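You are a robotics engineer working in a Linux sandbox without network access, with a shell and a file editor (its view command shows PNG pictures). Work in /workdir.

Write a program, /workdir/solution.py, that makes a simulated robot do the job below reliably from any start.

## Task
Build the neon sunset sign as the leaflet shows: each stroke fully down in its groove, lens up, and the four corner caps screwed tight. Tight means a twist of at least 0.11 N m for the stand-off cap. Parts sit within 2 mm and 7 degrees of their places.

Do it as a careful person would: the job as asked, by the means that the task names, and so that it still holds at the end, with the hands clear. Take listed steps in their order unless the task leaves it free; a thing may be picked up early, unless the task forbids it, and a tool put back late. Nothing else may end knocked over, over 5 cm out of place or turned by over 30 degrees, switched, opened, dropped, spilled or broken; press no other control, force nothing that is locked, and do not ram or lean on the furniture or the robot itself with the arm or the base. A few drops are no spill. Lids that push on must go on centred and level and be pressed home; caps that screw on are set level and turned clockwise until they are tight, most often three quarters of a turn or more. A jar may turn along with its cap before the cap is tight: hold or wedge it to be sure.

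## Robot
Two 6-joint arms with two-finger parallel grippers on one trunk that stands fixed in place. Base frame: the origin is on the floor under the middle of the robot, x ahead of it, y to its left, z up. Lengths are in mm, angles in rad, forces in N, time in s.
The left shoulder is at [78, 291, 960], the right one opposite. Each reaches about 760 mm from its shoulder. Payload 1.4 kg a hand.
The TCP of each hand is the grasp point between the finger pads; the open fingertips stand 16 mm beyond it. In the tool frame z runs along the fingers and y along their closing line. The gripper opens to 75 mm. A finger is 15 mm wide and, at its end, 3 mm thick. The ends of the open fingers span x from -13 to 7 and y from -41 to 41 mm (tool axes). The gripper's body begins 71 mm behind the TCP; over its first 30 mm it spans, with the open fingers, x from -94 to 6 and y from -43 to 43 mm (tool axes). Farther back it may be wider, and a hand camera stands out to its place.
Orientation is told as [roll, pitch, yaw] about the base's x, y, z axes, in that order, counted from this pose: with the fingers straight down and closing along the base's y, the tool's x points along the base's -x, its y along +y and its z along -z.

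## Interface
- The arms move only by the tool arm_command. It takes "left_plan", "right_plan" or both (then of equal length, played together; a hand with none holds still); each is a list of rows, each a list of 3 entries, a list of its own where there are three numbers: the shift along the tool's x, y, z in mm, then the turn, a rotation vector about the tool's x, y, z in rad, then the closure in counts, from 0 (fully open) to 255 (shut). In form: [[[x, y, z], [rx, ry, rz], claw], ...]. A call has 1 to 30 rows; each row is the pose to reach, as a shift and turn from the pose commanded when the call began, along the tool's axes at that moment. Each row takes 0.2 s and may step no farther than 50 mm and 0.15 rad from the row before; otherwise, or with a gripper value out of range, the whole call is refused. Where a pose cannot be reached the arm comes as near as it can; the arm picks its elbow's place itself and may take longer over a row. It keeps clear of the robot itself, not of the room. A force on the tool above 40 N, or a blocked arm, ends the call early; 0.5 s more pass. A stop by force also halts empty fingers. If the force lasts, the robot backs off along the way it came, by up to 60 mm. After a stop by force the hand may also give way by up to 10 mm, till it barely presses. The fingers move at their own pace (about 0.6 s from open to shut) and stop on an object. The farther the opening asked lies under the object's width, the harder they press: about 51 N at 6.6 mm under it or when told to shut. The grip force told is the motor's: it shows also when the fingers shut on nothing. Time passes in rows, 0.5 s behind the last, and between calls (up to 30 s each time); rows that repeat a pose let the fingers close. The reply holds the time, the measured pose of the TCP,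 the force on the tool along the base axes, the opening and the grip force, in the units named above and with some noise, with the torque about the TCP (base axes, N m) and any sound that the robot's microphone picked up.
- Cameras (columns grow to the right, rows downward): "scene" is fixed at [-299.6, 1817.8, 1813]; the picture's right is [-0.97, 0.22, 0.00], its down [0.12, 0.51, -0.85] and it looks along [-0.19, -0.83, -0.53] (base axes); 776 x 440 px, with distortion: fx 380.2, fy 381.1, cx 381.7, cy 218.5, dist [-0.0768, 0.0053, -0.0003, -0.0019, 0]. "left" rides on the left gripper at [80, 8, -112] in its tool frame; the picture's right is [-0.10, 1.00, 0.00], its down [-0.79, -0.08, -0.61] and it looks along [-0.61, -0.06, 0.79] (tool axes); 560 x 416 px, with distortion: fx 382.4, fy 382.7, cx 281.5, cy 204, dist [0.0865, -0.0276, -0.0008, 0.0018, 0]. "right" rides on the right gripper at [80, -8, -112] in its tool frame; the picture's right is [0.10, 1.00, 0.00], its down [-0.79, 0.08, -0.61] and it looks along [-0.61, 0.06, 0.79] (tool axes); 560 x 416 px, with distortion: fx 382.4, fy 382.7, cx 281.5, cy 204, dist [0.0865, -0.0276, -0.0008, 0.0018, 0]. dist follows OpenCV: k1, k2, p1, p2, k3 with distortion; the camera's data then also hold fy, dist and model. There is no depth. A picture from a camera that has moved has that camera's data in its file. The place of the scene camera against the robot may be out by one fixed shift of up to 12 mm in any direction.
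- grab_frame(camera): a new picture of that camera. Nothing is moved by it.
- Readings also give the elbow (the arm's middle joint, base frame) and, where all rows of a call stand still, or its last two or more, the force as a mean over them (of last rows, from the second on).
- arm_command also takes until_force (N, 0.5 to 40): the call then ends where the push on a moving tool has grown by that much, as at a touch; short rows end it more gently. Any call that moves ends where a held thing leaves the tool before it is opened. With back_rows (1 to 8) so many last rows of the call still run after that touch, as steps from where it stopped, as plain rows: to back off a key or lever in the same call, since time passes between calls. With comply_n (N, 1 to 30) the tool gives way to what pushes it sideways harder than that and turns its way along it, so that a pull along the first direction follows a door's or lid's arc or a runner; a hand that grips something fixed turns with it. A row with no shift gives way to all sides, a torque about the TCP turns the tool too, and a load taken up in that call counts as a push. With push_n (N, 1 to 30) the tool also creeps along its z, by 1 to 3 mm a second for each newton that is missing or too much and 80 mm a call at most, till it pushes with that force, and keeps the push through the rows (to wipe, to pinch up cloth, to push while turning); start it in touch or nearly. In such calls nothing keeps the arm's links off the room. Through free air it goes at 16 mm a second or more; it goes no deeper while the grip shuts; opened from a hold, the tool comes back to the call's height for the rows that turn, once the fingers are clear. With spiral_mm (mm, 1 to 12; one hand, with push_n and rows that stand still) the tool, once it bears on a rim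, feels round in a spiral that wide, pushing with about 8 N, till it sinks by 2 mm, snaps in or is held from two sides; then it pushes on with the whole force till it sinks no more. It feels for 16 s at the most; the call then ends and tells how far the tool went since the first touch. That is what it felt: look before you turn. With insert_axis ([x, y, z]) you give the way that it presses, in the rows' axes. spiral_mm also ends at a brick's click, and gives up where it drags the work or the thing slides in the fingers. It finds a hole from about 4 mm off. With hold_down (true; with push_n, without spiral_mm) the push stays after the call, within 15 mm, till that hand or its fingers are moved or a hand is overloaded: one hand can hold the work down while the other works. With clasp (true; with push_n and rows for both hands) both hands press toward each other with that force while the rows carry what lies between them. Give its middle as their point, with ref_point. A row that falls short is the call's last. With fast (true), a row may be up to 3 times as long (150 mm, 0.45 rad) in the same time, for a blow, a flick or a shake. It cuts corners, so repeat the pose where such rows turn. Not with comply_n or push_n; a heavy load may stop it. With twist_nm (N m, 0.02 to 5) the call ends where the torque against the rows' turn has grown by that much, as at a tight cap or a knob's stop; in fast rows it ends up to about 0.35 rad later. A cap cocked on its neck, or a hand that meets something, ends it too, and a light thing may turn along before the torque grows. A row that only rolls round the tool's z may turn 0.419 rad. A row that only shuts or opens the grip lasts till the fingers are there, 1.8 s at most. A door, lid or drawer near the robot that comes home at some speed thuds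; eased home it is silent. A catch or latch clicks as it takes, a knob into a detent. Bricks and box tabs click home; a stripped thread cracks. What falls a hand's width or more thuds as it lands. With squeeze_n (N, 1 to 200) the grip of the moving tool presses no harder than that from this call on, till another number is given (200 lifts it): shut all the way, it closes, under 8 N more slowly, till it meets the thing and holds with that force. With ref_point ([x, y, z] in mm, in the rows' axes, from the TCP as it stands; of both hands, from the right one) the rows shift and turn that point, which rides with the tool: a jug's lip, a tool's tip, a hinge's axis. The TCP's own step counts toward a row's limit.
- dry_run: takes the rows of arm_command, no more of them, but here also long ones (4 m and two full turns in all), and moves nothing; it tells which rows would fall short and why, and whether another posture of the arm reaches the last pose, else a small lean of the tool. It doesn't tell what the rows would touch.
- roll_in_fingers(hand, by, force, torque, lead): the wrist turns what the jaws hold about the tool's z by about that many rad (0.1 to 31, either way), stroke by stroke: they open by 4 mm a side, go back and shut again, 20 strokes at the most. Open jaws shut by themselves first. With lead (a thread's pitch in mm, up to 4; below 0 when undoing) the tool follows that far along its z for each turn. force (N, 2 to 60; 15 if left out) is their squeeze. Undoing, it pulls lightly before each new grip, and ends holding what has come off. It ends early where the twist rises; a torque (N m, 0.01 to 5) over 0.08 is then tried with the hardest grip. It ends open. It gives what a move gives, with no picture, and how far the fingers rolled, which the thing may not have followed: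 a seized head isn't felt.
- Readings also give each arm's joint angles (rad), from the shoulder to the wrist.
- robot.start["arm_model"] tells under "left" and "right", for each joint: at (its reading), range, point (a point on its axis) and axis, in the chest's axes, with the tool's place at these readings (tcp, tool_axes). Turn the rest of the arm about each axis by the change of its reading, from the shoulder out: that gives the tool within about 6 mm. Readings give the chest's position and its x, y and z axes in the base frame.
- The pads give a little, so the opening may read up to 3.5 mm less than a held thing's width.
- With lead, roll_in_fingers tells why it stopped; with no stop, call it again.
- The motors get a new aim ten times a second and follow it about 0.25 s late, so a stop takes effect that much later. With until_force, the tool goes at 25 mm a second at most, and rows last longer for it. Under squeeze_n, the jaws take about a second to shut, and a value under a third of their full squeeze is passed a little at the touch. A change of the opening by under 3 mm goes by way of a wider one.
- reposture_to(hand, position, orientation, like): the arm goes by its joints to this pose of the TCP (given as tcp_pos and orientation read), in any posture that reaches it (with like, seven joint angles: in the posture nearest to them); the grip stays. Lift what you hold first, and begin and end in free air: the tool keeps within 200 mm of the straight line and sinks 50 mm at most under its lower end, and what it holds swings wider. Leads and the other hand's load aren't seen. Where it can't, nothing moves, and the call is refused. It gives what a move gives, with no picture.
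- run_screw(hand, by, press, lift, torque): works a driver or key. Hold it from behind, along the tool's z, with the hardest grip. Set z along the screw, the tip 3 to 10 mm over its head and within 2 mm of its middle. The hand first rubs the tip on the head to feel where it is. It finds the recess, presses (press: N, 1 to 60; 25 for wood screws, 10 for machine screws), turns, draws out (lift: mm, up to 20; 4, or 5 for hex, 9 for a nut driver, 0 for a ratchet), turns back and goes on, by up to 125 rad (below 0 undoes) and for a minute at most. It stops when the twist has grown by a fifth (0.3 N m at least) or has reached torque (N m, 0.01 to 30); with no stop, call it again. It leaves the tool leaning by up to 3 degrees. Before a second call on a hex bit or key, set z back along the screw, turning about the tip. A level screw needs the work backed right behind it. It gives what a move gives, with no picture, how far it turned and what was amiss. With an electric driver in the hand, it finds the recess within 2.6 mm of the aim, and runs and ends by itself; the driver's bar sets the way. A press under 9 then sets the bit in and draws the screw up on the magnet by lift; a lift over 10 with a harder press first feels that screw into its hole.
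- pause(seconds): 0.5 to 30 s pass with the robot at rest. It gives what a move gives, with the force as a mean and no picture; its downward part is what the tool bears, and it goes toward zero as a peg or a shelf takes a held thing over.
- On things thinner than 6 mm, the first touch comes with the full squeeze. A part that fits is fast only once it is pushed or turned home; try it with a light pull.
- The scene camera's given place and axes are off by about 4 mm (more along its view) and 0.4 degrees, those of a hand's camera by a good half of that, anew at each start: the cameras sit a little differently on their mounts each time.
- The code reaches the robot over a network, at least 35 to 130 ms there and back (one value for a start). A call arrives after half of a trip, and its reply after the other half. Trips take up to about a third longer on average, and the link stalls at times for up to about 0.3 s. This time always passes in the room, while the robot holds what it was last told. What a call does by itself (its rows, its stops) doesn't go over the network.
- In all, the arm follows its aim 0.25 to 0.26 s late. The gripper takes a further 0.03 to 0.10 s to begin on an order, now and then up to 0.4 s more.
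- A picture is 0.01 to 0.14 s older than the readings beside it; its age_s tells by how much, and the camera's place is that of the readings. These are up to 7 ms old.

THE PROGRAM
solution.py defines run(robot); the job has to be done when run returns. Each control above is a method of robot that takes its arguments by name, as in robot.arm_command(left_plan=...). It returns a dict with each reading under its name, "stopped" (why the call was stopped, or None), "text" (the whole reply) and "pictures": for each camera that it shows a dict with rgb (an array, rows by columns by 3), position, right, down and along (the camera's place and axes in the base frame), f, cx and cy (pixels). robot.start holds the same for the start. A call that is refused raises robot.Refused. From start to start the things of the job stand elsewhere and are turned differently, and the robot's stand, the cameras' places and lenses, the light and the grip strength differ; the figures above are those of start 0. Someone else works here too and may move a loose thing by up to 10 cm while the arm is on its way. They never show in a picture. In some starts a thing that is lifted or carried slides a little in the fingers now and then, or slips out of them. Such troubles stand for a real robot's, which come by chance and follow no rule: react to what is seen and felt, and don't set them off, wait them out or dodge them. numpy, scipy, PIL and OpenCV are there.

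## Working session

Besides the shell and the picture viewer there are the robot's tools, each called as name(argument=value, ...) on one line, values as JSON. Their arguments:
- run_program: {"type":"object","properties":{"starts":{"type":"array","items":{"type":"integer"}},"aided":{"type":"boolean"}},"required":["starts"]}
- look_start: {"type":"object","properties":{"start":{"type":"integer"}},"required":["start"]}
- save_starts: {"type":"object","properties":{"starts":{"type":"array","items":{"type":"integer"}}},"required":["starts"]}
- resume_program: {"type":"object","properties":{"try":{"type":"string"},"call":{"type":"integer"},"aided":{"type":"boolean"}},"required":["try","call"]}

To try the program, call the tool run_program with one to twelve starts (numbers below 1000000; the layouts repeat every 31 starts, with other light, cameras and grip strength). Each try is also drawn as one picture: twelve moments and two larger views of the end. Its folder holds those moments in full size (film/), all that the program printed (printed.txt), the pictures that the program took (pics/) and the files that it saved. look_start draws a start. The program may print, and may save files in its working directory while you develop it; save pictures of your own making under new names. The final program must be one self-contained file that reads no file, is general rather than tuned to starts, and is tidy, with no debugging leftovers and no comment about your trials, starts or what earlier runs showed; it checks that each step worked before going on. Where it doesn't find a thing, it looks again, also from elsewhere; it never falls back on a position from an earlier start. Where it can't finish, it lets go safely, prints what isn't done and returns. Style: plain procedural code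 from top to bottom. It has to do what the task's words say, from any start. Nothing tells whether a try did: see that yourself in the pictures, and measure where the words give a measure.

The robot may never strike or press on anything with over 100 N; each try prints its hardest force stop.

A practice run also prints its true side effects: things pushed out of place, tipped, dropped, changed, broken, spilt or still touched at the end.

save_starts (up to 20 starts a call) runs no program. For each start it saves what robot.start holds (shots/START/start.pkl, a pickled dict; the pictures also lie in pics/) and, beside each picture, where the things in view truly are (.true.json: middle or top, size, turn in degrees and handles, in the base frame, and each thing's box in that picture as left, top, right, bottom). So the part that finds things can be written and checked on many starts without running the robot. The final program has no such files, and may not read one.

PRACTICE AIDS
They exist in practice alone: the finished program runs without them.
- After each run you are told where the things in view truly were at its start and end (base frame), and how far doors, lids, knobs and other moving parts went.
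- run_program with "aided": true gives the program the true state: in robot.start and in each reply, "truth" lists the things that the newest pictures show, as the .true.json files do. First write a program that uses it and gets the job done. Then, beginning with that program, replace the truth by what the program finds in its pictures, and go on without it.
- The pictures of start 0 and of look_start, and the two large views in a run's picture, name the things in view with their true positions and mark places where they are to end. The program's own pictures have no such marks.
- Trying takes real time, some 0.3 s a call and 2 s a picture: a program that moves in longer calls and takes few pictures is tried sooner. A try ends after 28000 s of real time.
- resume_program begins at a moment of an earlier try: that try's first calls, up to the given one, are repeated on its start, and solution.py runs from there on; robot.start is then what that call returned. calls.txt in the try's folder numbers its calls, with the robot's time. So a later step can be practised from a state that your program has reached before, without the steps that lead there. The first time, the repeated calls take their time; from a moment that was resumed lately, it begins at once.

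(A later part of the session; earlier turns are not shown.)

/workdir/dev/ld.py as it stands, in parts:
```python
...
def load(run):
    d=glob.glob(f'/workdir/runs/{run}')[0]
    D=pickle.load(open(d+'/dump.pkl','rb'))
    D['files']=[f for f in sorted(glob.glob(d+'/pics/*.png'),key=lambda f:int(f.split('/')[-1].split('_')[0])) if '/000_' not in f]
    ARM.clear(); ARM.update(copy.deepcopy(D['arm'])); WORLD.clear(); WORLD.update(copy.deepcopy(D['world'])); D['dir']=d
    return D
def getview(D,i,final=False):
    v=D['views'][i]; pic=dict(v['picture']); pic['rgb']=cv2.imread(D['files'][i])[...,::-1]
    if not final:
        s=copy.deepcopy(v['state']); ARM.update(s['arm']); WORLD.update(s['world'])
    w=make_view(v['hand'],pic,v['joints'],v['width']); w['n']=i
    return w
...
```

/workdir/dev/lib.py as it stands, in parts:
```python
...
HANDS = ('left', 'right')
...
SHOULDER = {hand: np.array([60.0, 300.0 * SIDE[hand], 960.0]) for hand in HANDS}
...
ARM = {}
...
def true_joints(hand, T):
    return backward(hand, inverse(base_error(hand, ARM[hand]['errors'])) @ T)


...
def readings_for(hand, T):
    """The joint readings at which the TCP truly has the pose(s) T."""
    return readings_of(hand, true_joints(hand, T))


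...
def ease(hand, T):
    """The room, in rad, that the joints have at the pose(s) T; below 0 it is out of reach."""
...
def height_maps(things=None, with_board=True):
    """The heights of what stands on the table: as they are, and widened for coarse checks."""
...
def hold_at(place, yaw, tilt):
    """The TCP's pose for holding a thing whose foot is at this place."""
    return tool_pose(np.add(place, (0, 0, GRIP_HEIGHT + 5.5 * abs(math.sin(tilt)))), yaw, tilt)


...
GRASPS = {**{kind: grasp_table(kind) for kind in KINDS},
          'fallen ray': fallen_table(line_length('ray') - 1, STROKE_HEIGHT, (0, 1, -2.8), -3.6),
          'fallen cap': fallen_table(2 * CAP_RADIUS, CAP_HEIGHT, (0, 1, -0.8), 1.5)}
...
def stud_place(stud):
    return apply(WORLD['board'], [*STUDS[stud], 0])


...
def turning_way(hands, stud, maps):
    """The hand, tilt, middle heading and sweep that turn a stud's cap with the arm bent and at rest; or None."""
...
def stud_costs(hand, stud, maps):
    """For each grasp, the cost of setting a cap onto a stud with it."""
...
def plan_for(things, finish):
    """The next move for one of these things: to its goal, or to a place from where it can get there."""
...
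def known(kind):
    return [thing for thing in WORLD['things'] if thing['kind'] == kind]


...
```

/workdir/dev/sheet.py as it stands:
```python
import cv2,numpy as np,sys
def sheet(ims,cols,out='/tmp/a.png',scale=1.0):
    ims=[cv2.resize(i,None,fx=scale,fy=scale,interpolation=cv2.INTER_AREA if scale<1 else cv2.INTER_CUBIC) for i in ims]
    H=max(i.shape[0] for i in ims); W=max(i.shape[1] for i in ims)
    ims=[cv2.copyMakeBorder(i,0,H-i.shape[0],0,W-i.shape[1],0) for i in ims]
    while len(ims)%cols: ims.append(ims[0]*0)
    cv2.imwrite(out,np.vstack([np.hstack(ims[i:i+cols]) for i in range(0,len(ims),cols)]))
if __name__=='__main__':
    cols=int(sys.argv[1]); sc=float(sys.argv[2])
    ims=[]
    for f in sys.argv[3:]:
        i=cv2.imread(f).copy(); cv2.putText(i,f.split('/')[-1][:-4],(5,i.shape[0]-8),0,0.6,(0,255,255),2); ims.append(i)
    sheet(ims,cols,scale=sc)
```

```bash
cd /workdir/dev; grep -n "FINGER =\|^TIP" -A3 src/p1_geom.py; cd ../runs;  for d in 0*_*; do [ -f $d/log.txt ] && grep -h -A16 "PLAN " $d/log.txt | grep "PLAN \|closed" | awk -v d=$d '/PLAN/{match($0,/tilt., [0-9]+/); t=substr($0,RSTART+7,RLENGTH-7); k=$5; next} /closed/{print (k=="cap"?"cap":(k=="fallen"?"fallen":"stroke")), t, ($5<3?"EMPTY":"ok")}'; done | sort -k1,1 -k2n | uniq -c | awk '{printf "%s:%s:%s=%s  ", $2,$3,$4,$1}'
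```

```text
240:TIP = np.array([0.0, 0.0, 16.0])
241-FULL_OPENING = 75.0
242-# The plate that carries the arms, and the corners of the hand by which the robot keeps clear of it.
243-PLATE_FRONT, PLATE_HALF_WIDTH, PLATE_TOP = 173.0, 450.0, 842.0
cap:ok:=1  cap:0:ok=27  cap:8:ok=13  cap:15:ok=39  cap:22:ok=13  cap:24:ok=1  cap:29:ok=11  cap:32:ok=7  cap:35:ok=2  cap:50:EMPTY=7  cap:50:ok=6  fallen:0:ok=5  fallen:8:ok=7  fallen:32:ok=23  fallen:35:ok=2  fallen:39:ok=20  fallen:46:ok=1  stroke:EMPTY:=2  stroke:ok:=97  stroke:0:ok=87  stroke:8:ok=164  stroke:15:ok=81  stroke:16:ok=7  stroke:22:ok=59  stroke:24:ok=6  stroke:29:ok=40  stroke:32:ok=2  stroke:35:ok=37  stroke:41:ok=19  stroke:46:ok=15  stroke:50:ok=23  
```

```bash
cd /workdir/dev; sed -n 140,364p src/p1_geom.py
```

```text
    'long wave': wave(40.35, 4.85),
    'short wave': wave(28.35, 3.4),
    'gull': rounded([[-21.45, 16.2], [0, 0], [21.45, 16.2]], 9.3),
}
LINE_MIDDLES = {kind: (line.min(0) + line.max(0)) / 2 for kind, line in LINES.items()}
REVERSIBLE = ('ray', 'long wave', 'short wave')

# The grooves in the leaflet's order: kind, x, y and degrees in the board's frame.
GROOVES = [
    ('sun', -65.9, -20.0, 0.1),
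    ('ray', -134.45, 2.3, 162), ('ray', -108.25, 38.35, 126), ('ray', -65.9, 52.05, 90),
    ('ray', -23.6, 38.3, 54), ('ray', 2.55, 2.3, 18),
    ('hull', 59.25, -35.0, 0.4), ('mainsail', 96.05, 8.0, 0), ('jib', 36.05, 8.0, 0),
    ('long wave', -99.8, -63.95, -0.35), ('long wave', 0.15, -63.95, -0.35),
    ('long wave', 100.1, -63.95, -0.35),
    ('short wave', -49.95, -97.95, -0.45), ('short wave', 49.95, -97.95, -0.45),
    ('gull', -110.65, 79.2, 8.1), ('gull', 6.5, 77.2, -10.0),
]


def line_length(kind):
    return norm(np.diff(LINES[kind], axis=0)).sum()


def along_line(kind, distances):
    """Points and tangents at these distances along a stroke, about the stroke's middle."""
    line = LINES[kind] - LINE_MIDDLES[kind]
    run = np.r_[0, np.cumsum(norm(np.diff(line, axis=0)))]

    def at(d):
        return np.c_[np.interp(d, run, line[:, 0]), np.interp(d, run, line[:, 1])]

    return at(distances), unit(at(distances + 1.0) - at(distances - 1.0))


def seat_of(groove):
    """The pose, in the board's frame, of a stroke that is fully down in this groove."""
    kind, x, y, degrees = GROOVES[groove]
    return flat_pose(x, y, -GROOVE_DEPTH, math.radians(degrees)) @ pose((*LINE_MIDDLES[kind], 0))


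def stroke_mesh(kind, profile=PROFILE, spacing=2.5):
    """Rings of surface points along a stroke; the stroke's foot is at z = 0."""
    length = line_length(kind)
    points, tangents = along_line(kind, np.linspace(0.5, length - 0.5, int(length / spacing)))
    across = tangents[:, ::-1] * [-1, 1]
    flat = points[:, None] + across[:, None] * profile[None, :, :1]
    return np.dstack([flat, np.broadcast_to(profile[:, 1], flat.shape[:2])])


def board_edges():
    """Points, outward normals and groove numbers (-1: the rim) of the board's edges."""
    points, normals, owners = [], [], []
    for groove, (kind, *_) in enumerate(GROOVES):
        length, seat = line_length(kind), seat_of(groove)
        middle, tangents = along_line(kind, np.linspace(2, length - 2, int(length / 3)))
        across = tangents[:, ::-1] * [-1, 1]
        ends, outward = along_line(kind, np.array([0, length]))
        outward = outward * [[-1], [1]]
        beside = 1.3 * outward[:, ::-1] * [-1, 1]
        local = np.vstack([middle + GROOVE_HALF_WIDTH * across, middle - GROOVE_HALF_WIDTH * across,
                           ends + beside, ends - beside])
        points.append(local @ seat[:2, :2].T + seat[:2, 3])
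        normals.append(np.vstack([across, -across, outward, outward]) @ seat[:2, :2].T)
        owners += [groove] * len(local)
    run = np.linspace(-0.97, 0.97, 40)[:, None]
    for normal in np.array([[1.0, 0], [-1, 0], [0, 1], [0, -1]]):
        points.append((normal + run * normal[::-1]) * BOARD_HALF)
        normals.append(np.tile(normal, (len(run), 1)))
        owners += [-1] * len(run)
    return np.vstack(points), np.vstack(normals), np.array(owners)


def round_mesh(radius, height, count=16):
    angles = np.linspace(0, 2 * math.pi, count, endpoint=False)
    return np.array([np.c_[radius * np.cos(angles), radius * np.sin(angles), np.full(count, z)] for z in (0, height)])


KINDS = [*LINES, 'cap']
MESHES = {**{kind: stroke_mesh(kind) for kind in LINES}, 'cap': round_mesh(CAP_RADIUS, CAP_HEIGHT - 1)}
# A ray or a cap that has toppled lies with its top toward y.
FALLS = {'ray': pose((0, -STROKE_HEIGHT / 2, 4), (-math.pi / 2, 0, 0)),
         'cap': pose((0, -CAP_HEIGHT / 2, CAP_RADIUS), (-math.pi / 2, 0, 0))}
MESHES.update({'fallen ' + kind: apply(fall, MESHES[kind]) for kind, fall in FALLS.items()})
MESHES['stud'] = round_mesh(STUD_RADIUS, STUD_HEIGHT - 0.5)
EDGE_POINTS, EDGE_NORMALS, EDGE_OWNERS = board_edges()

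# ---------------------------------------------------------------- the arms

HANDS = ('left', 'right')
SIDE = {'left': 1, 'right': -1}
OTHER = {'left': 'right', 'right': 'left'}
SHOULDER = {hand: np.array([60.0, 300.0 * SIDE[hand], 960.0]) for hand in HANDS}
UPPER_ARM, FOREARM, FOREARM_BEND = 264.0, math.hypot(245, 60), math.atan2(60, 245)
SHOULDER_REACH, WRIST_DROP = 20.0, 74.0
WRIST_IN_TOOL = np.array([-44.0, 0.0, -166.3])
JOINT_LOW = np.array([-2.58, -1.535, 0.035, -1.535, 0.035, -2.059])
JOINT_HIGH = np.array([3.01, 2.059, 3.054, 1.535, 3.106, 2.059])
STRAIGHTEST_ELBOW = 0.41
JOINT_STIFFNESS = np.array([80.0, 80.0, 80.0, 10.0, 10.0, 10.0])
TIP = np.array([0.0, 0.0, 16.0])
FULL_OPENING = 75.0
# The plate that carries the arms, and the corners of the hand by which the robot keeps clear of it.
PLATE_FRONT, PLATE_HALF_WIDTH, PLATE_TOP = 173.0, 450.0, 842.0
HAND_CORNERS = np.array([(x, y, z, 1.0) for x in (-92, 2) for y in (-34, 34) for z in (-71, -86, -101)]
                        + [(x, y, z, 1.0) for x in (75, 100) for y in (-24, 24) for z in (-100, -134)])


def camera_mount(hand):
    T = pose((79.6, 7.8 * SIDE[hand], -112.2))
    ahead = unit(np.array([-0.6092, -0.0597 * SIDE[hand], 0.7907]))
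    right = np.array([-0.0975 * SIDE[hand], 0.9952, 0.0])
    right = unit(right - ahead * (ahead @ right))
    T[:3, :3] = np.c_[right, np.cross(ahead, right), ahead]
    return T


MOUNT = {hand: camera_mount(hand) for hand in HANDS}


def forward(hand, joints):
    """The TCP's pose(s) at these joint angles."""
    q, s = np.asarray(joints, float), SIDE[hand]
    heading, elbow = -s * q[..., 0], q[..., 1] + q[..., 2] - FOREARM_BEND
    pitch = q[..., 1] + q[..., 2] + q[..., 3] - math.pi
    out = (SHOULDER_REACH + UPPER_ARM * np.sin(q[..., 1]) + FOREARM * np.sin(elbow)
           - WRIST_DROP * np.sin(pitch))
    up = UPPER_ARM * np.cos(q[..., 1]) + FOREARM * np.cos(elbow) - WRIST_DROP * np.cos(pitch)
    wrist = np.stack([pitch, s * (q[..., 4] - math.pi / 2), s * q[..., 5]], -1)
    axes = (Rotation.from_rotvec(heading[..., None] * [0, 0, 1])
            * Rotation.from_euler('YXZ', wrist)).as_matrix() @ FINGERS_DOWN
    T = np.zeros(q.shape[:-1] + (4, 4))
    T[..., :3, :3], T[..., 3, 3] = axes, 1
    T[..., :3, 3] = (SHOULDER[hand] + np.stack([out * np.cos(heading), out * np.sin(heading), up], -1)
                     - axes @ WRIST_IN_TOOL)
    return T


def backward(hand, T):
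    """The joint angles for the TCP's pose(s); out of reach, the elbow comes out straight."""
    s, axes = SIDE[hand], T[..., :3, :3] @ FINGERS_DOWN
    wrist = T[..., :3, 3] + T[..., :3, :3] @ WRIST_IN_TOOL - SHOULDER[hand]
    heading = np.arctan2(wrist[..., 1], wrist[..., 0])
    cos, sin = np.cos(heading)[..., None], np.sin(heading)[..., None]
    ahead = cos * axes[..., 0, :] + sin * axes[..., 1, :]
    beside = cos * axes[..., 1, :] - sin * axes[..., 0, :]
    pitch = np.arctan2(ahead[..., 2], axes[..., 2, 2])
    out = np.hypot(wrist[..., 0], wrist[..., 1]) - SHOULDER_REACH + WRIST_DROP * np.sin(pitch)
    up = wrist[..., 2] + WRIST_DROP * np.cos(pitch)
    span = np.hypot(out, up)
    at_shoulder = (UPPER_ARM ** 2 + span ** 2 - FOREARM ** 2) / (2 * UPPER_ARM * span)
    at_elbow = (UPPER_ARM ** 2 + FOREARM ** 2 - span ** 2) / (2 * UPPER_ARM * FOREARM)
    shoulder = math.pi / 2 - np.arctan2(up, out) - np.arccos(np.clip(at_shoulder, -1, 1))
    elbow = math.pi + FOREARM_BEND - np.arccos(np.clip(at_elbow, -1, 1))
    return np.stack([-s * heading, shoulder, elbow, pitch - shoulder - elbow + math.pi,
                     math.pi / 2 - s * np.arcsin(np.clip(beside[..., 2], -1, 1)),
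                     s * np.arctan2(beside[..., 0], beside[..., 1])], -1)


# ---------------------------------------------------------------- what is known

# An arm's errors: six joint offsets, its base's shift, its camera's shift and turn, the sag of
# three joints and its base's lean.
ERROR_SPREAD = np.r_[np.radians([2, 2, 2, 4, 4, 6]), [2, 2, 2], [2.5, 2.5, 2.5],
                     np.radians([0.3, 0.3, 0.3]), np.radians([0.15, 0.3, 0.2, 0.4])]
USUAL_SAG = np.radians([0.22, 0.35, 0.25])
USUAL_LEAN = math.radians(-0.75)
WRIST_PLAY = math.radians(0.1)

ARM = {}
WORLD = {}


def joint_errors(errors, joints):
    """How far the joints truly stand from their readings."""
    q = np.asarray(joints, float)
    upper, fore = np.sin(q[..., 1]), np.sin(q[..., 1] + q[..., 2] - FOREARM_BEND)
    wrist = np.sin(q[..., 1] + q[..., 2] + q[..., 3]) + 0.12 * np.cos(q[..., 5])
    sideways = np.cos(q[..., 4]) - 0.25 * np.sin(q[..., 5])
    off = np.zeros(q.shape) + errors[:6]
    off[..., 1:4] += (errors[15:18] + USUAL_SAG) * np.stack(
        [1.3 * upper + fore + 0.3 * wrist - 1.7, 1.7 * fore + 0.6 * wrist - 1.6, 1.6 * wrist], -1)
    off[..., 3] += WRIST_PLAY * np.tanh(wrist / 0.07)
    off[..., 4] += WRIST_PLAY * np.tanh(sideways / 0.08)
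    return off


def base_error(hand, errors):
    return turned(pose(errors[6:9]), (0, errors[18] + USUAL_LEAN, 0), SHOULDER[hand])


def true_pose(hand, joints, errors=None):
    """Where the TCP truly is at these joint readings."""
    errors = ARM[hand]['errors'] if errors is None else errors
    return base_error(hand, errors) @ forward(hand, joints + joint_errors(errors, joints))


def true_joints(hand, T):
    return backward(hand, inverse(base_error(hand, ARM[hand]['errors'])) @ T)


def readings_of(hand, joints):
    errors = ARM[hand]['errors']
    return joints - joint_errors(errors, joints - joint_errors(errors, joints - errors[:6]))


def readings_for(hand, T):
    """The joint readings at which the TCP truly has the pose(s) T."""
    return readings_of(hand, true_joints(hand, T))


def true_mount(hand, errors=None):
    errors = ARM[hand]['errors'] if errors is None else errors
    return shifted(MOUNT[hand], errors[9:12]) @ pose(turn=errors[12:15])


def ease(hand, T):
    """The room, in rad, that the joints have at the pose(s) T; below 0 it is out of reach."""
    joints = true_joints(hand, T)
    read = readings_of(hand, joints)
    room = np.minimum(read - JOINT_LOW, JOINT_HIGH - read).min(-1)
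    elbow = np.minimum(read[..., 2], joints[..., 2])
    x, y, z, _ = np.moveaxis(forward(hand, read) @ HAND_CORNERS.T, -2, 0)
    gap = np.max([x - PLATE_FRONT, np.abs(y) - PLATE_HALF_WIDTH, z - PLATE_TOP - 12], 0).min(-1)
    return np.min([room - 0.05, (elbow - 0.42) / 2, (2.75 - elbow) / 2, (gap - 2) / 120], 0)
```

```bash
cd /workdir/dev; grep -n "^FINGER" -A3 src/*.py; cat > t2.py <<'E'
from ld import *
D=load('027_start57')
v=getview(D,108)
maps=height_maps()
fin={h:stud_costs(h,3,maps) for h in HANDS}
for h in HANDS: print(h,(fin[h]+GRASPS['cap']['cost']).min(), turning_way([h],3,maps))
for t in known('cap'): print(t['pose'][:3,3],t['moves'],t['askew'])
p=plan_for(known('cap'),fin); print({k:v for k,v in p.items() if k!='thing'},p['thing']['pose'][:3,3])
print(stud_place(3))
E
python3 t2.py
```

```text
src/p1_geom.py:16:FINGERS_DOWN = np.diag([-1.0, 1.0, -1.0])
src/p1_geom.py-17-
src/p1_geom.py-18-
src/p1_geom.py-19-def pose(place=(0, 0, 0), turn=(0, 0, 0)):
--
src/p2_board.py:62:FINGER = np.array([[16, 5.7, -5, 3.0], [-3, 5.7, -19, 5.5], [-18, 5.7, -30, 10.5], [-45, 6, -55, 21.0],
src/p2_board.py-63-                   [-62, 6, -80, 25.0], [-72, 6, -94, 25.0]])
src/p2_board.py-64-BODY_ROW = 320
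src/p2_board.py-65-
left 8.673318410142372 {'hand': 'left', 'tilt': np.float64(0.8726646259971648), 'middle': np.float64(-0.7696917519868898), 'sweep': np.float64(0.9773843811168246), 'cost': np.float64(9.05135248209588)}
right 1.3788524178024262 {'hand': 'right', 'tilt': np.float64(0.2617993877991494), 'middle': np.float64(0.22972903265879402), 'sweep': np.float64(2.5830872929516078), 'cost': np.float64(2.5753403351693565)}
[504.99795261 351.90409057 740.        ] 0 False
[460.23980123 304.25065045 740.        ] 1 False
[412.46409405 495.73384889 740.        ] 1 False
{'cost': np.float64(8.872502107226591), 'hand': 'left', 'grasp': np.int64(142), 'skew': np.int64(0)} [504.99795261 351.90409057 740.        ]
[ 543.84685306 -168.8816762   770.56843155]
```

```bash
cd /workdir/runs/027_start43; grep -n "STUD\|TURN\|cap height\|  cap \[" log.txt | cut -c1-150 | head -90; cd /workdir/dev; cat t.py
```

```text
248:[646 c385 v105] STUD 2
268:[680 c405 v110]   cap height True (np.float64(3.6), np.float64(0.92)) ('stand-off cap', [586.0, 203.0, 782.0], 34.0, 0, [775.0, 789.0])
269:[680 c405 v110] TURNING 2 left [15.0, 96.0] 5.43
271:[684 c408 v111]   cap [-0.25, -0.2, 0.0] 0.88 ('stand-off cap', [586.0, 203.0, 782.0], 34.0, 0, [775.0, 789.0]) [([474.0, 55.0], -93.0)]
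276:[694 c414 v111] TURN True 96.04 0.0 [0.5, -0.62, 2.14] 22.2 31.5
279:[706 c420 v111] TURN True 95.55 96.04 [-0.3, -0.6, -0.35] 21.6 30.3
280:[710 c424 v112]   cap [-0.47, -0.27, -0.0] 0.98 ('stand-off cap', [585.0, 203.0, 782.0], -160.0, 0, [775.0, 789.0]) [([474.0, 56.0], -93.0)]
283:[717 c427 v112] TURN True 95.69 191.6 [-1.1, -1.42, 1.39] 21.6 31.3
286:[728 c433 v112] TURN True 96.06 287.29 [0.46, -1.59, 2.85] 22.0 30.8
287:[733 c437 v113]   cap [-0.14, 0.63, 0.0] 0.98 ('stand-off cap', [585.0, 203.0, 781.0], 9.0, 0, [774.0, 788.0]) [([474.0, 56.0], -93.0)]
289:[738 c439 v113] TURN True 95.89 383.35 [-0.41, -2.18, 0.49] 22.0 31.9
292:[748 c445 v113] TURN True 95.61 479.24 [-0.62, 0.68, -0.55] 22.3 31.6
293:[753 c449 v114]   cap [-0.38, 0.29, -0.0] 0.95 ('stand-off cap', [585.0, 204.0, 780.0], 178.0, 0, [773.0, 787.0]) [([474.0, 56.0], -93.0)]
295:[758 c451 v114] TURN True 95.97 574.85 [-0.93, -2.02, -1.23] 21.6 32.0
298:[770 c458 v114] TURN True 95.92 670.82 [-0.41, 0.16, 1.42] 21.6 31.3
299:[775 c462 v115]   cap [-0.38, 0.85, 0.0] 0.98 ('stand-off cap', [584.0, 204.0, 780.0], -13.0, 0, [773.0, 787.0]) [([474.0, 56.0], -93.0)]
302:[781 c465 v115] TURN True 95.77 766.73 [-1.2, -0.04, 1.39] 21.9 31.5
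307:[797 c475 v115] TURN True 96.17 862.5 [-1.58, 0.48, -1.37] 21.7 31.7
309:[803 c480 v116]   cap [1.16, -0.67, 0.0] 0.95 ('stand-off cap', [585.0, 204.0, 779.0], 159.0, 0, [772.0, 786.0]) [([474.0, 56.0], -93.0)]
312:[809 c483 v116] TURN True 95.99 958.67 [-0.52, 0.95, 1.2] 21.8 31.8
315:[822 c490 v116] TURN True 95.78 1054.67 [-0.09, 0.35, -0.46] 21.9 31.6
316:[827 c494 v117]   cap [0.23, 0.21, 0.0] 0.95 ('stand-off cap', [585.0, 204.0, 779.0], -33.0, 0, [772.0, 786.0]) [([474.0, 56.0], -93.0)]
319:[835 c498 v117] TURN True 95.46 1150.45 [0.55, -0.43, 5.8] 21.9 31.1
320:[840 c502 v118]   cap [-0.97, 0.94, 0.0] 0.92 ('stand-off cap', [584.0, 204.0, 779.0], -127.0, 0, [772.0, 786.0]) [([474.0, 56.0], -93.0)]
323:[847 c506 v118] TURN True 96.01 1245.91 [-1.41, -0.08, 1.49] 21.9 31.7
327:[860 c514 v118] TURN True 95.73 1341.92 [-0.61, 1.63, -0.84] 22.0 30.8
329:[866 c519 v119]   cap [0.71, -0.2, 0.0] 0.9 ('stand-off cap', [585.0, 204.0, 778.0], 46.0, 0, [771.0, 785.0]) [([474.0, 56.0], -93.0)]
334:[870 c522 v119] TURN False 11.49 1437.65 [-0.93, -2.44, -1.03] 21.4 30.6
335:[873 c526 v120]   cap [0.01, 0.31, 0.0] 0.88 ('stand-off cap', [585.0, 204.0, 778.0], 40.0, 0, [771.0, 785.0]) [([474.0, 56.0], -93.0)]
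339:[876 c529 v120] TURN False 13.21 1449.14 [-1.49, -2.45, 1.73] 21.4 29.3
341:[880 c533 v121]   cap height True (np.float64(-0.3), np.float64(0.78)) ('stand-off cap', [584.0, 204.0, 778.0], 38.0, 0, [771.0, 785.0])
342:[880 c533 v121] STUD 3
363:[913 c556 v126]   cap height True (np.float64(4.1), np.float64(0.92)) ('stand-off cap', [569.0, -101.0, 782.0], 64.0, 0, [775.0, 789.0])
364:[913 c556 v126] TURNING 3 right [35.0, 128.0] 6.04
366:[919 c559 v127]   cap [-0.15, 0.39, 0.0] 1.0 ('stand-off cap', [569.0, -101.0, 782.0], 64.0, 0, [775.0, 789.0]) [([474.0, 57.0], -93.0)]
369:[929 c563 v127] TURN True 127.87 0.0 [11.06, 6.33, 14.8] 21.8 30.6
372:[935 c569 v128]   cap [2.71, 0.24, 0.0] 1.0 ('stand-off cap', [572.0, -100.0, 782.0], -26.0, 0, [775.0, 789.0]) [([475.0, 57.0], -92.0)]
376:[947 c574 v128] TURN True 127.16 127.87 [13.73, 4.22, 17.26] 22.1 30.5
379:[954 c580 v129]   cap [4.78, 2.66, 0.0] 1.0 ('stand-off cap', [576.0, -99.0, 782.0], -128.0, 0, [775.0, 789.0]) [([478.0, 57.0], -92.0)]
388:[965 c590 v129] TURN False 8.39 255.02 [-16.84, -1.71, -25.02] 22.3 32.5
404:[986 c607 v130] TURN False 9.12 266.48 [-14.09, -4.11, -20.01] 22.0 32.3
407:[996 c615 v132]   cap height True None ('neon hull', [545.0, -308.0, 748.0], 126.0, 0, [740.0, 755.0])
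409:[1001 c618 v133]   cap height True (np.float64(3.3), np.float64(0.98)) ('stand-off cap', [571.0, -104.0, 782.0], -148.0, 0, [775.0, 789.0])
410:[1001 c618 v133] TURNING 3 right [35.0, 128.0] 6.15
413:[1007 c622 v134]   cap [-0.15, -0.69, -0.0] 1.0 ('stand-off cap', [571.0, -104.0, 782.0], -148.0, 0, [775.0, 789.0]) [([475.0, 54.0], -93.0)]
416:[1018 c626 v134] TURN True 127.54 0.0 [11.59, 3.64, 11.45] 21.5 29.8
418:[1024 c631 v135]   cap [1.15, -1.1, -0.0] 0.98 ('stand-off cap', [573.0, -103.0, 781.0], 95.0, 0, [774.0, 788.0]) [([477.0, 54.0], -92.0)]
422:[1035 c636 v135] TURN True 127.5 127.54 [13.62, 1.55, 12.41] 21.7 31.1
424:[1041 c641 v136]   cap [0.9, 0.53, -0.0] 1.0 ('stand-off cap', [574.0, -103.0, 781.0], -25.0, 0, [774.0, 788.0]) [([477.0, 54.0], -92.0)]
427:[1050 c645 v136] TURN True 127.61 255.04 [16.04, 3.14, 17.96] 21.6 29.9
429:[1056 c650 v137]   cap [1.64, 0.71, -0.0] 1.0 ('stand-off cap', [575.0, -103.0, 781.0], -139.0, 0, [774.0, 788.0]) [([478.0, 53.0], -92.0)]
435:[1071 c659 v137] TURN True 127.64 382.65 [16.76, 4.77, 17.45] 21.6 31.8
438:[1078 c665 v138]   cap [0.91, -0.43, 0.0] 0.92 ('stand-off cap', [576.0, -103.0, 780.0], 120.0, 0, [773.0, 787.0]) [([478.0, 53.0], -92.0)]
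441:[1083 c668 v138] TURN False 0.0 510.28 [-0.59, -5.53, -11.34] 0.0 41.6
444:[1090 c674 v139]   cap [-0.17, 0.16, 0.0] 1.0 ('stand-off cap', [574.0, -104.0, 780.0], 119.0, 0, [773.0, 787.0]) [([477.0, 54.0], -92.0)]
449:[1100 c680 v139] TURN False 0.0 521.74 [4.3, -0.73, -5.3] 0.1 0.7
451:[1106 c685 v140]   cap [-0.12, 0.43, 0.0] 1.0 ('stand-off cap', [574.0, -103.0, 780.0], 118.0, 0, [773.0, 787.0]) [([477.0, 54.0], -92.0)]
454:[1116 c689 v140] TURN True 127.86 533.2 [16.38, 8.52, 19.02] 22.3 30.8
462:[1124 c696 v141]   cap [-2.45, -2.0, 0.01] 0.7 ('stand-off cap', [574.0, -102.0, 780.0], -5.0, 0, [773.0, 787.0]) [([477.0, 54.0], -92.0)]
469:[1143 c707 v141] TURN True 127.7 661.06 [9.42, 1.22, 12.7] 21.9 30.0
471:[1149 c712 v142]   cap [1.67, 0.69, 0.0] 1.0 ('stand-off cap', [574.0, -103.0, 780.0], -99.0, 0, [773.0, 787.0]) [([477.0, 54.0], -92.0)]
474:[1158 c716 v142] TURN True 127.87 788.76 [16.77, 7.7, 19.73] 22.0 31.7
483:[1168 c724 v143]   cap [8.21, 5.37, 0.01] 0.88 ('stand-off cap', [574.0, -103.0, 779.0], 131.0, 0, [772.0, 786.0]) [([477.0, 54.0], -92.0)]
489:[1174 c730 v143] TURN False 4.42 916.63 [-15.86, -5.27, -23.69] 21.7 30.6
492:[1179 c734 v144]   cap [-4.06, -2.67, -0.0] 0.91 ('stand-off cap', [580.0, -100.0, 779.0], 125.0, 0, [772.0, 786.0]) [([480.0, 55.0], -91.0)]
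496:[1186 c739 v144] TURN False 0.0 928.09 [-3.32, -4.67, -10.83] 0.5 0.5
499:[1193 c745 v145]   cap [-0.15, 1.21, 0.0] 1.0 ('stand-off cap', [573.0, -102.0, 779.0], 122.0, 0, [772.0, 786.0]) [([477.0, 56.0], -92.0)]
504:[1209 c753 v145] TURN True 127.88 939.55 [15.1, 11.98, 20.53] 21.6 30.3
507:[1216 c759 v146]   cap [5.14, 2.18, 0.0] 1.0 ('stand-off cap', [580.0, -98.0, 779.0], 45.0, 0, [772.0, 786.0]) [([480.0, 57.0], -91.0)]
512:[1220 c763 v146] TURN False 5.04 1067.43 [-15.41, -1.62, -21.25] 21.9 30.8
515:[1224 c767 v147]   cap [-11.73, -5.11, 0.0] 0.76 ('stand-off cap', [570.0, -100.0, 779.0], 38.0, 0, [772.0, 786.0]) [([475.0, 58.0], -93.0)]
521:[1237 c775 v147] TURN False 0.0 1078.89 [-1.93, -3.71, -9.41] 0.4 1.0
523:[1243 c780 v148]   cap [-0.18, 1.48, 0.0] 0.98 ('stand-off cap', [570.0, -100.0, 779.0], 37.0, 0, [772.0, 786.0]) [([474.0, 58.0], -93.0)]
528:[1255 c786 v148] TURN True 128.19 1090.35 [12.64, 10.04, 15.1] 21.6 30.6
530:[1261 c791 v149]   cap [1.06, -2.51, 0.01] 0.87 ('stand-off cap', [571.0, -99.0, 779.0], -59.0, 0, [772.0, 786.0]) [([475.0, 59.0], -93.0)]
533:[1266 c794 v149] TURN False 0.0 1218.53 [0.25, -6.27, -10.03] 0.0 3.5
536:[1274 c800 v150]   cap [-0.14, 1.88, 0.0] 1.0 ('stand-off cap', [570.0, -99.0, 779.0], -61.0, 0, [772.0, 786.0]) [([475.0, 59.0], -93.0)]
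539:[1282 c804 v150] TURN True 128.23 1229.99 [13.77, 11.06, 19.32] 21.9 31.1
547:[1291 c811 v151]   cap [9.54, 5.96, 0.01] 0.65 ('stand-off cap', [576.0, -96.0, 779.0], -145.0, 0, [772.0, 786.0]) [([477.0, 60.0], -92.0)]
553:[1298 c817 v151] TURN False 6.71 1358.22 [-25.55, -6.6, -36.84] 21.7 31.5
557:[1303 c822 v152]   cap [-4.01, -3.23, -0.0] 0.92 ('stand-off cap', [578.0, -94.0, 778.0], -148.0, 0, [771.0, 786.0]) [([479.0, 61.0], -91.0)]
562:[1311 c828 v152] TURN False 0.0 1369.68 [-2.25, -4.78, -10.51] 0.5 0.1
571:[1336 c847 v157]   cap height True None ('neon hull', [545.0, -308.0, 748.0], 126.0, 0, [740.0, 755.0])
573:[1341 c850 v158]   cap height True (np.float64(0.4), np.float64(0.95)) ('stand-off cap', [564.0, -98.0, 779.0], -152.0, 0, [772.0, 786.0])
574:[1341 c850 v158] TURNING 3 right [22.0, 96.0] 5.93
576:[1345 c853 v159]   cap [-1.14, -3.81, -0.0] 0.85 ('stand-off cap', [564.0, -98.0, 779.0], -152.0, 0, [772.0, 786.0]) [([471.0, 61.0], -94.0)]
581:[1357 c860 v159] TURN True 95.62 0.0 [1.71, -2.98, 2.59] 21.9 30.4
587:[1369 c867 v159] TURN False 43.49 95.62 [1.71, -1.62, 0.72] 21.7 30.4
589:[1374 c872 v160]   cap [-0.16, -3.74, -0.01] 0.8 ('stand-off cap', [563.0, -98.0, 778.0], 69.0, 0, [771.0, 785.0]) [([471.0, 61.0], -94.0)]
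596:[1384 c881 v160] TURN False 20.9 139.11 [11.16, 5.96, 2.19] 0.3 24.8
from ld import *
import types
lib.log=lambda *a:None
LL=pickle.load(open('layouts.pkl','rb'))
for s in range(31):
    L=LL[s]
    begin(types.SimpleNamespace(start=pickle.load(open(f'/workdir/shots/{s}/start.pkl','rb'))))
    WORLD.update(board=levelled(L['board'],770),fixtures=np.maximum(PLATE,np.where(MAP_POINTS[...,0]<200,740,L['fixtures'])).astype(np.float32),table=L['table'],unseen=L['unseen'],things=[])
    for h in HANDS: ARM[h]['errors']=L['errors'][h]
    WORLD['board']=board_goal(); WORLD['filled']=set(range(16)); maps=height_maps()
    edge=MAP_ORIGIN[0]+2*np.argmax(L['table'][400])
    o=[]
    for k in sorted(range(4),key=lambda k:-stud_place(k)[0])[:2]:
        w=turning_way(HANDS,k,maps); o.append((int(min(norm((stud_place(k)-SHOULDER[h])[:2]) for h in HANDS)),)+((round(math.degrees(w['tilt'])),round(math.degrees(w['sweep'])),round(float(w['cost']),1)) if w else ()))
    print(s,'edge',int(edge),WORLD['board'][:2,3].round(),round(math.degrees(yaw_of(WORLD['board']))),o)
```

```bash
cd /workdir/dev; cat tr.py; python3 tr.py 027_start43 right 918 968 | cut -c1-230
```

```text
from ld import *
import sys
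D=load(sys.argv[1]); hand=sys.argv[2]; spans=np.array(sys.argv[3:],float).reshape(-1,2)
for tag,r,aims in D['trace']:
    if any(t0<=r['t']<=t1 for t0,t1 in spans):
        T=pose(r[hand+'_tcp_pos']); T[:3,:3]=Rotation.from_euler('xyz',r[hand+'_orientation']).as_matrix()@FINGERS_DOWN
        q=backward(hand,T); qa=backward(hand,aims[hand])
        tp=apply(true_pose(hand,q),TIP); ta=apply(true_pose(hand,qa),TIP)
        print('%.0f'%r['t'],tag[:3],'q',np.round(q,2),'lag°',np.round(np.degrees(qa-q),1),'tip',tp.round(1),'aim-tip',(ta-tp).round(1),'F',np.round(r[hand+'_force']),'w',r[hand+'_width'],(r['stopped'] or '')[:20])
921 dri q [ 0.24  1.25  0.63  1.1   0.98 -1.17] lag° [ 0.   0.1  0.6 -0.8 -0.4 -0.2] tip [585.8 -91.1 781.8] aim-tip [ 0.1  1.4 -2.6] F [-2.  0.  1.] w 34.6 
923 dri q [ 0.24  1.25  0.63  1.09  0.98 -1.16] lag° [ 0.   0.   0.5 -0.5 -0.1 -0.2] tip [586.1 -90.3 781.3] aim-tip [-0.2  0.6 -2.1] F [-2. -0.  0.] w 21.9 
929 dri q [0.47 1.29 0.59 1.15 2.11 1.16] lag° [ 0.3 -2.3  1.8 -3.1  0.9  0.2] tip [575.2 -97.  765. ] aim-tip [11.1  6.3 14.8] F [-6. -3. -0.] w 21.8 
930 dri q [0.47 1.3  0.55 1.15 2.12 1.16] lag° [ 0.2 -2.6  4.5 -2.9  0.5  0.2] tip [586.1 -91.8 775.7] aim-tip [0.2 1.2 4.1] F [8. 5. 2.] w 30.8 
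932 dri q [ 0.25  1.28  0.6   1.14  0.99 -1.16] lag° [-0.4 -1.8  1.8 -2.8 -0.2 -0.5] tip [575.7 -90.1 770.2] aim-tip [10.6 -0.6  9.6] F [-6. -0. -0.] w 30.4 
937 dri q [ 0.24  1.27  0.6   1.11  0.98 -1.17] lag° [-0.1 -0.7  0.6 -0.4 -0.2 -0.3] tip [588.8 -92.  779.8] aim-tip [ 1.5 -0.4  3.9] F [ 6.  1. -1.] w 31.0 
940 dri q [ 0.24  1.26  0.62  1.09  0.98 -1.16] lag° [-0.2 -0.1 -0.6  0.6 -0.3 -0.5] tip [588.9 -91.8 779.5] aim-tip [ 1.4 -0.6  4.2] F [-1. -0.  0.] w 21.7 
947 dri q [0.47 1.31 0.56 1.17 2.1  1.15] lag° [ 0.1 -2.   0.8 -2.6  1.4  0.5] tip [575.3 -94.7 762.6] aim-tip [13.7  4.2 17.3] F [6. 4. 0.] w 22.1 
948 dri q [0.47 1.28 0.57 1.12 2.11 1.15] lag° [ 0.1  0.2 -0.   0.3  0.6  0.4] tip [590.1 -88.6 781.6] aim-tip [-1.1 -1.8 -1.8] F [2. 1. 1.] w 30.6 
950 dri q [ 0.25  1.31  0.53  1.18  0.99 -1.16] lag° [-0.2 -1.5  2.  -3.3 -0.2 -0.1] tip [578.6 -92.1 773.2] aim-tip [10.4  1.7  6.6] F [-8. -2.  0.] w 30.6 
955 dri q [ 0.25  1.3   0.55  1.12  0.99 -1.16] lag° [-0.2 -0.7  0.3  0.7 -0.2 -0.3] tip [590.4 -89.  778.6] aim-tip [-1.4 -1.4  5.1] F [ 0.  0. -1.] w 30.8 
957 dri q [ 0.25  1.38  0.38  1.25  0.98 -1.16] lag° [-0.1 -1.2  1.6 -1.1 -0.2 -0.4] tip [584.9 -90.3 774.8] aim-tip [ 2.8 -0.2  3.9] F [-4. -1.  1.] w 30.8 
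961 dri q [ 0.24  1.41  0.33  1.27  0.98 -1.17] lag° [ 0.  -2.   4.3 -1.6 -0.1  0.2] tip [585.5 -91.9 774.7] aim-tip [-4.3 -0.5 -1.1] F [-2. -1.  0.] w 30.6 
964 dri q [ 0.24  1.4   0.35  1.24  0.98 -1.17] lag° [ 0.  -1.4  3.4  0.6 -0.2  0.3] tip [593.2 -90.1 777.4] aim-tip [-12.   -2.2  -3.7] F [5. 2. 0.] w 22.3 
965 dri q [ 0.25  1.14  0.79  0.87  1.02 -1.  ] lag° [ 12.9  13.8 -24.   20.2  63.4 124. ] tip [610.6 -86.1 804.9] aim-tip [-16.8  -1.7 -25. ] F [-11.  -2.   1.] w 22.3 stopped in row 3 (ri
968 dri q [ 0.24  1.1   0.84  0.89  1.01 -1.  ] lag° [ 0.2  2.2 -2.9 -0.7  0.5 -0.1] tip [600.7 -89.1 810.2] aim-tip [10.   3.  -5.3] F [-2.  0.  0.] w 31.3 
```

```bash
cd /workdir/dev; cat > t2.py <<'E'
from ld import *
D=load('027_start43')
v=getview(D,126)
for hand in HANDS:
  print(hand, np.degrees(ARM[hand]['errors'][:6]).round(1))
  for r in (510,520,535,547,560):
    o=[]
    for tilt in (0,8,15,22,29,35,41):
        yaws=np.radians(np.arange(-120,121,4))
        P=np.array([hold_at(np.array([60+r,SHOULDER[hand][1],770.8]),y,math.radians(tilt)) for y in yaws])
        q=readings_for(hand,P); e=np.minimum(q[:,2],true_joints(hand,P)[:,2]); ok=(ease(hand,P)>0.04)&(e>0.72)
        o.append('%d:%.2f/%d/%.1f'%(tilt,e.max(),4*ok.sum(),np.abs(np.diff(q[ok][:,:3],axis=0)).sum()) if ok.any() else '%d:%.2f'%(tilt,e.max()))
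    print(r,*o)
E
python3 t2.py
```

```text
left [-1.2  0.4 -0.2 -1.5 -0.2  0.3]
510 0:1.05/72/1.1 8:0.86/144/0.4 15:1.07/204/1.0 22:1.34/188/1.9 29:1.55/180/2.5 35:1.71/172/2.9 41:1.85/172/3.4
520 0:0.94/40/0.7 8:0.71 15:0.97/156/0.7 22:1.26/164/1.6 29:1.49/164/2.2 35:1.65/164/2.7 41:1.80/164/3.2
535 0:0.75 8:0.24 15:0.79/76/0.2 22:1.14/140/1.3 29:1.39/148/2.0 35:1.56/156/2.7 41:1.72/156/3.1
547 0:0.52 8:0.24 15:0.58 22:1.03/108/0.9 29:1.30/132/1.7 35:1.49/140/2.3 41:1.65/148/3.0
560 0:0.24 8:0.24 15:0.24 22:0.88/76/0.5 29:1.20/116/1.4 35:1.40/132/2.2 41:1.57/132/2.4
right [ 1.1  1.7 -1.2 -3.   0.5  0.2]
510 0:1.04/64/1.0 8:0.85/136/0.4 15:1.07/204/1.0 22:1.34/188/1.9 29:1.55/180/2.6 35:1.71/172/2.9 41:1.85/172/3.5
520 0:0.94/40/0.7 8:0.71 15:0.97/156/0.7 22:1.26/164/1.6 29:1.49/164/2.2 35:1.65/164/2.8 41:1.80/164/3.2
535 0:0.75 8:0.24 15:0.79/68/0.2 22:1.13/132/1.2 29:1.38/148/2.0 35:1.56/156/2.7 41:1.71/156/3.1
547 0:0.51 8:0.24 15:0.58 22:1.02/108/0.9 29:1.30/132/1.7 35:1.48/140/2.3 41:1.64/148/3.0
560 0:0.24 8:0.24 15:0.24 22:0.88/76/0.5 29:1.19/116/1.5 35:1.40/132/2.2 41:1.56/132/2.4
```

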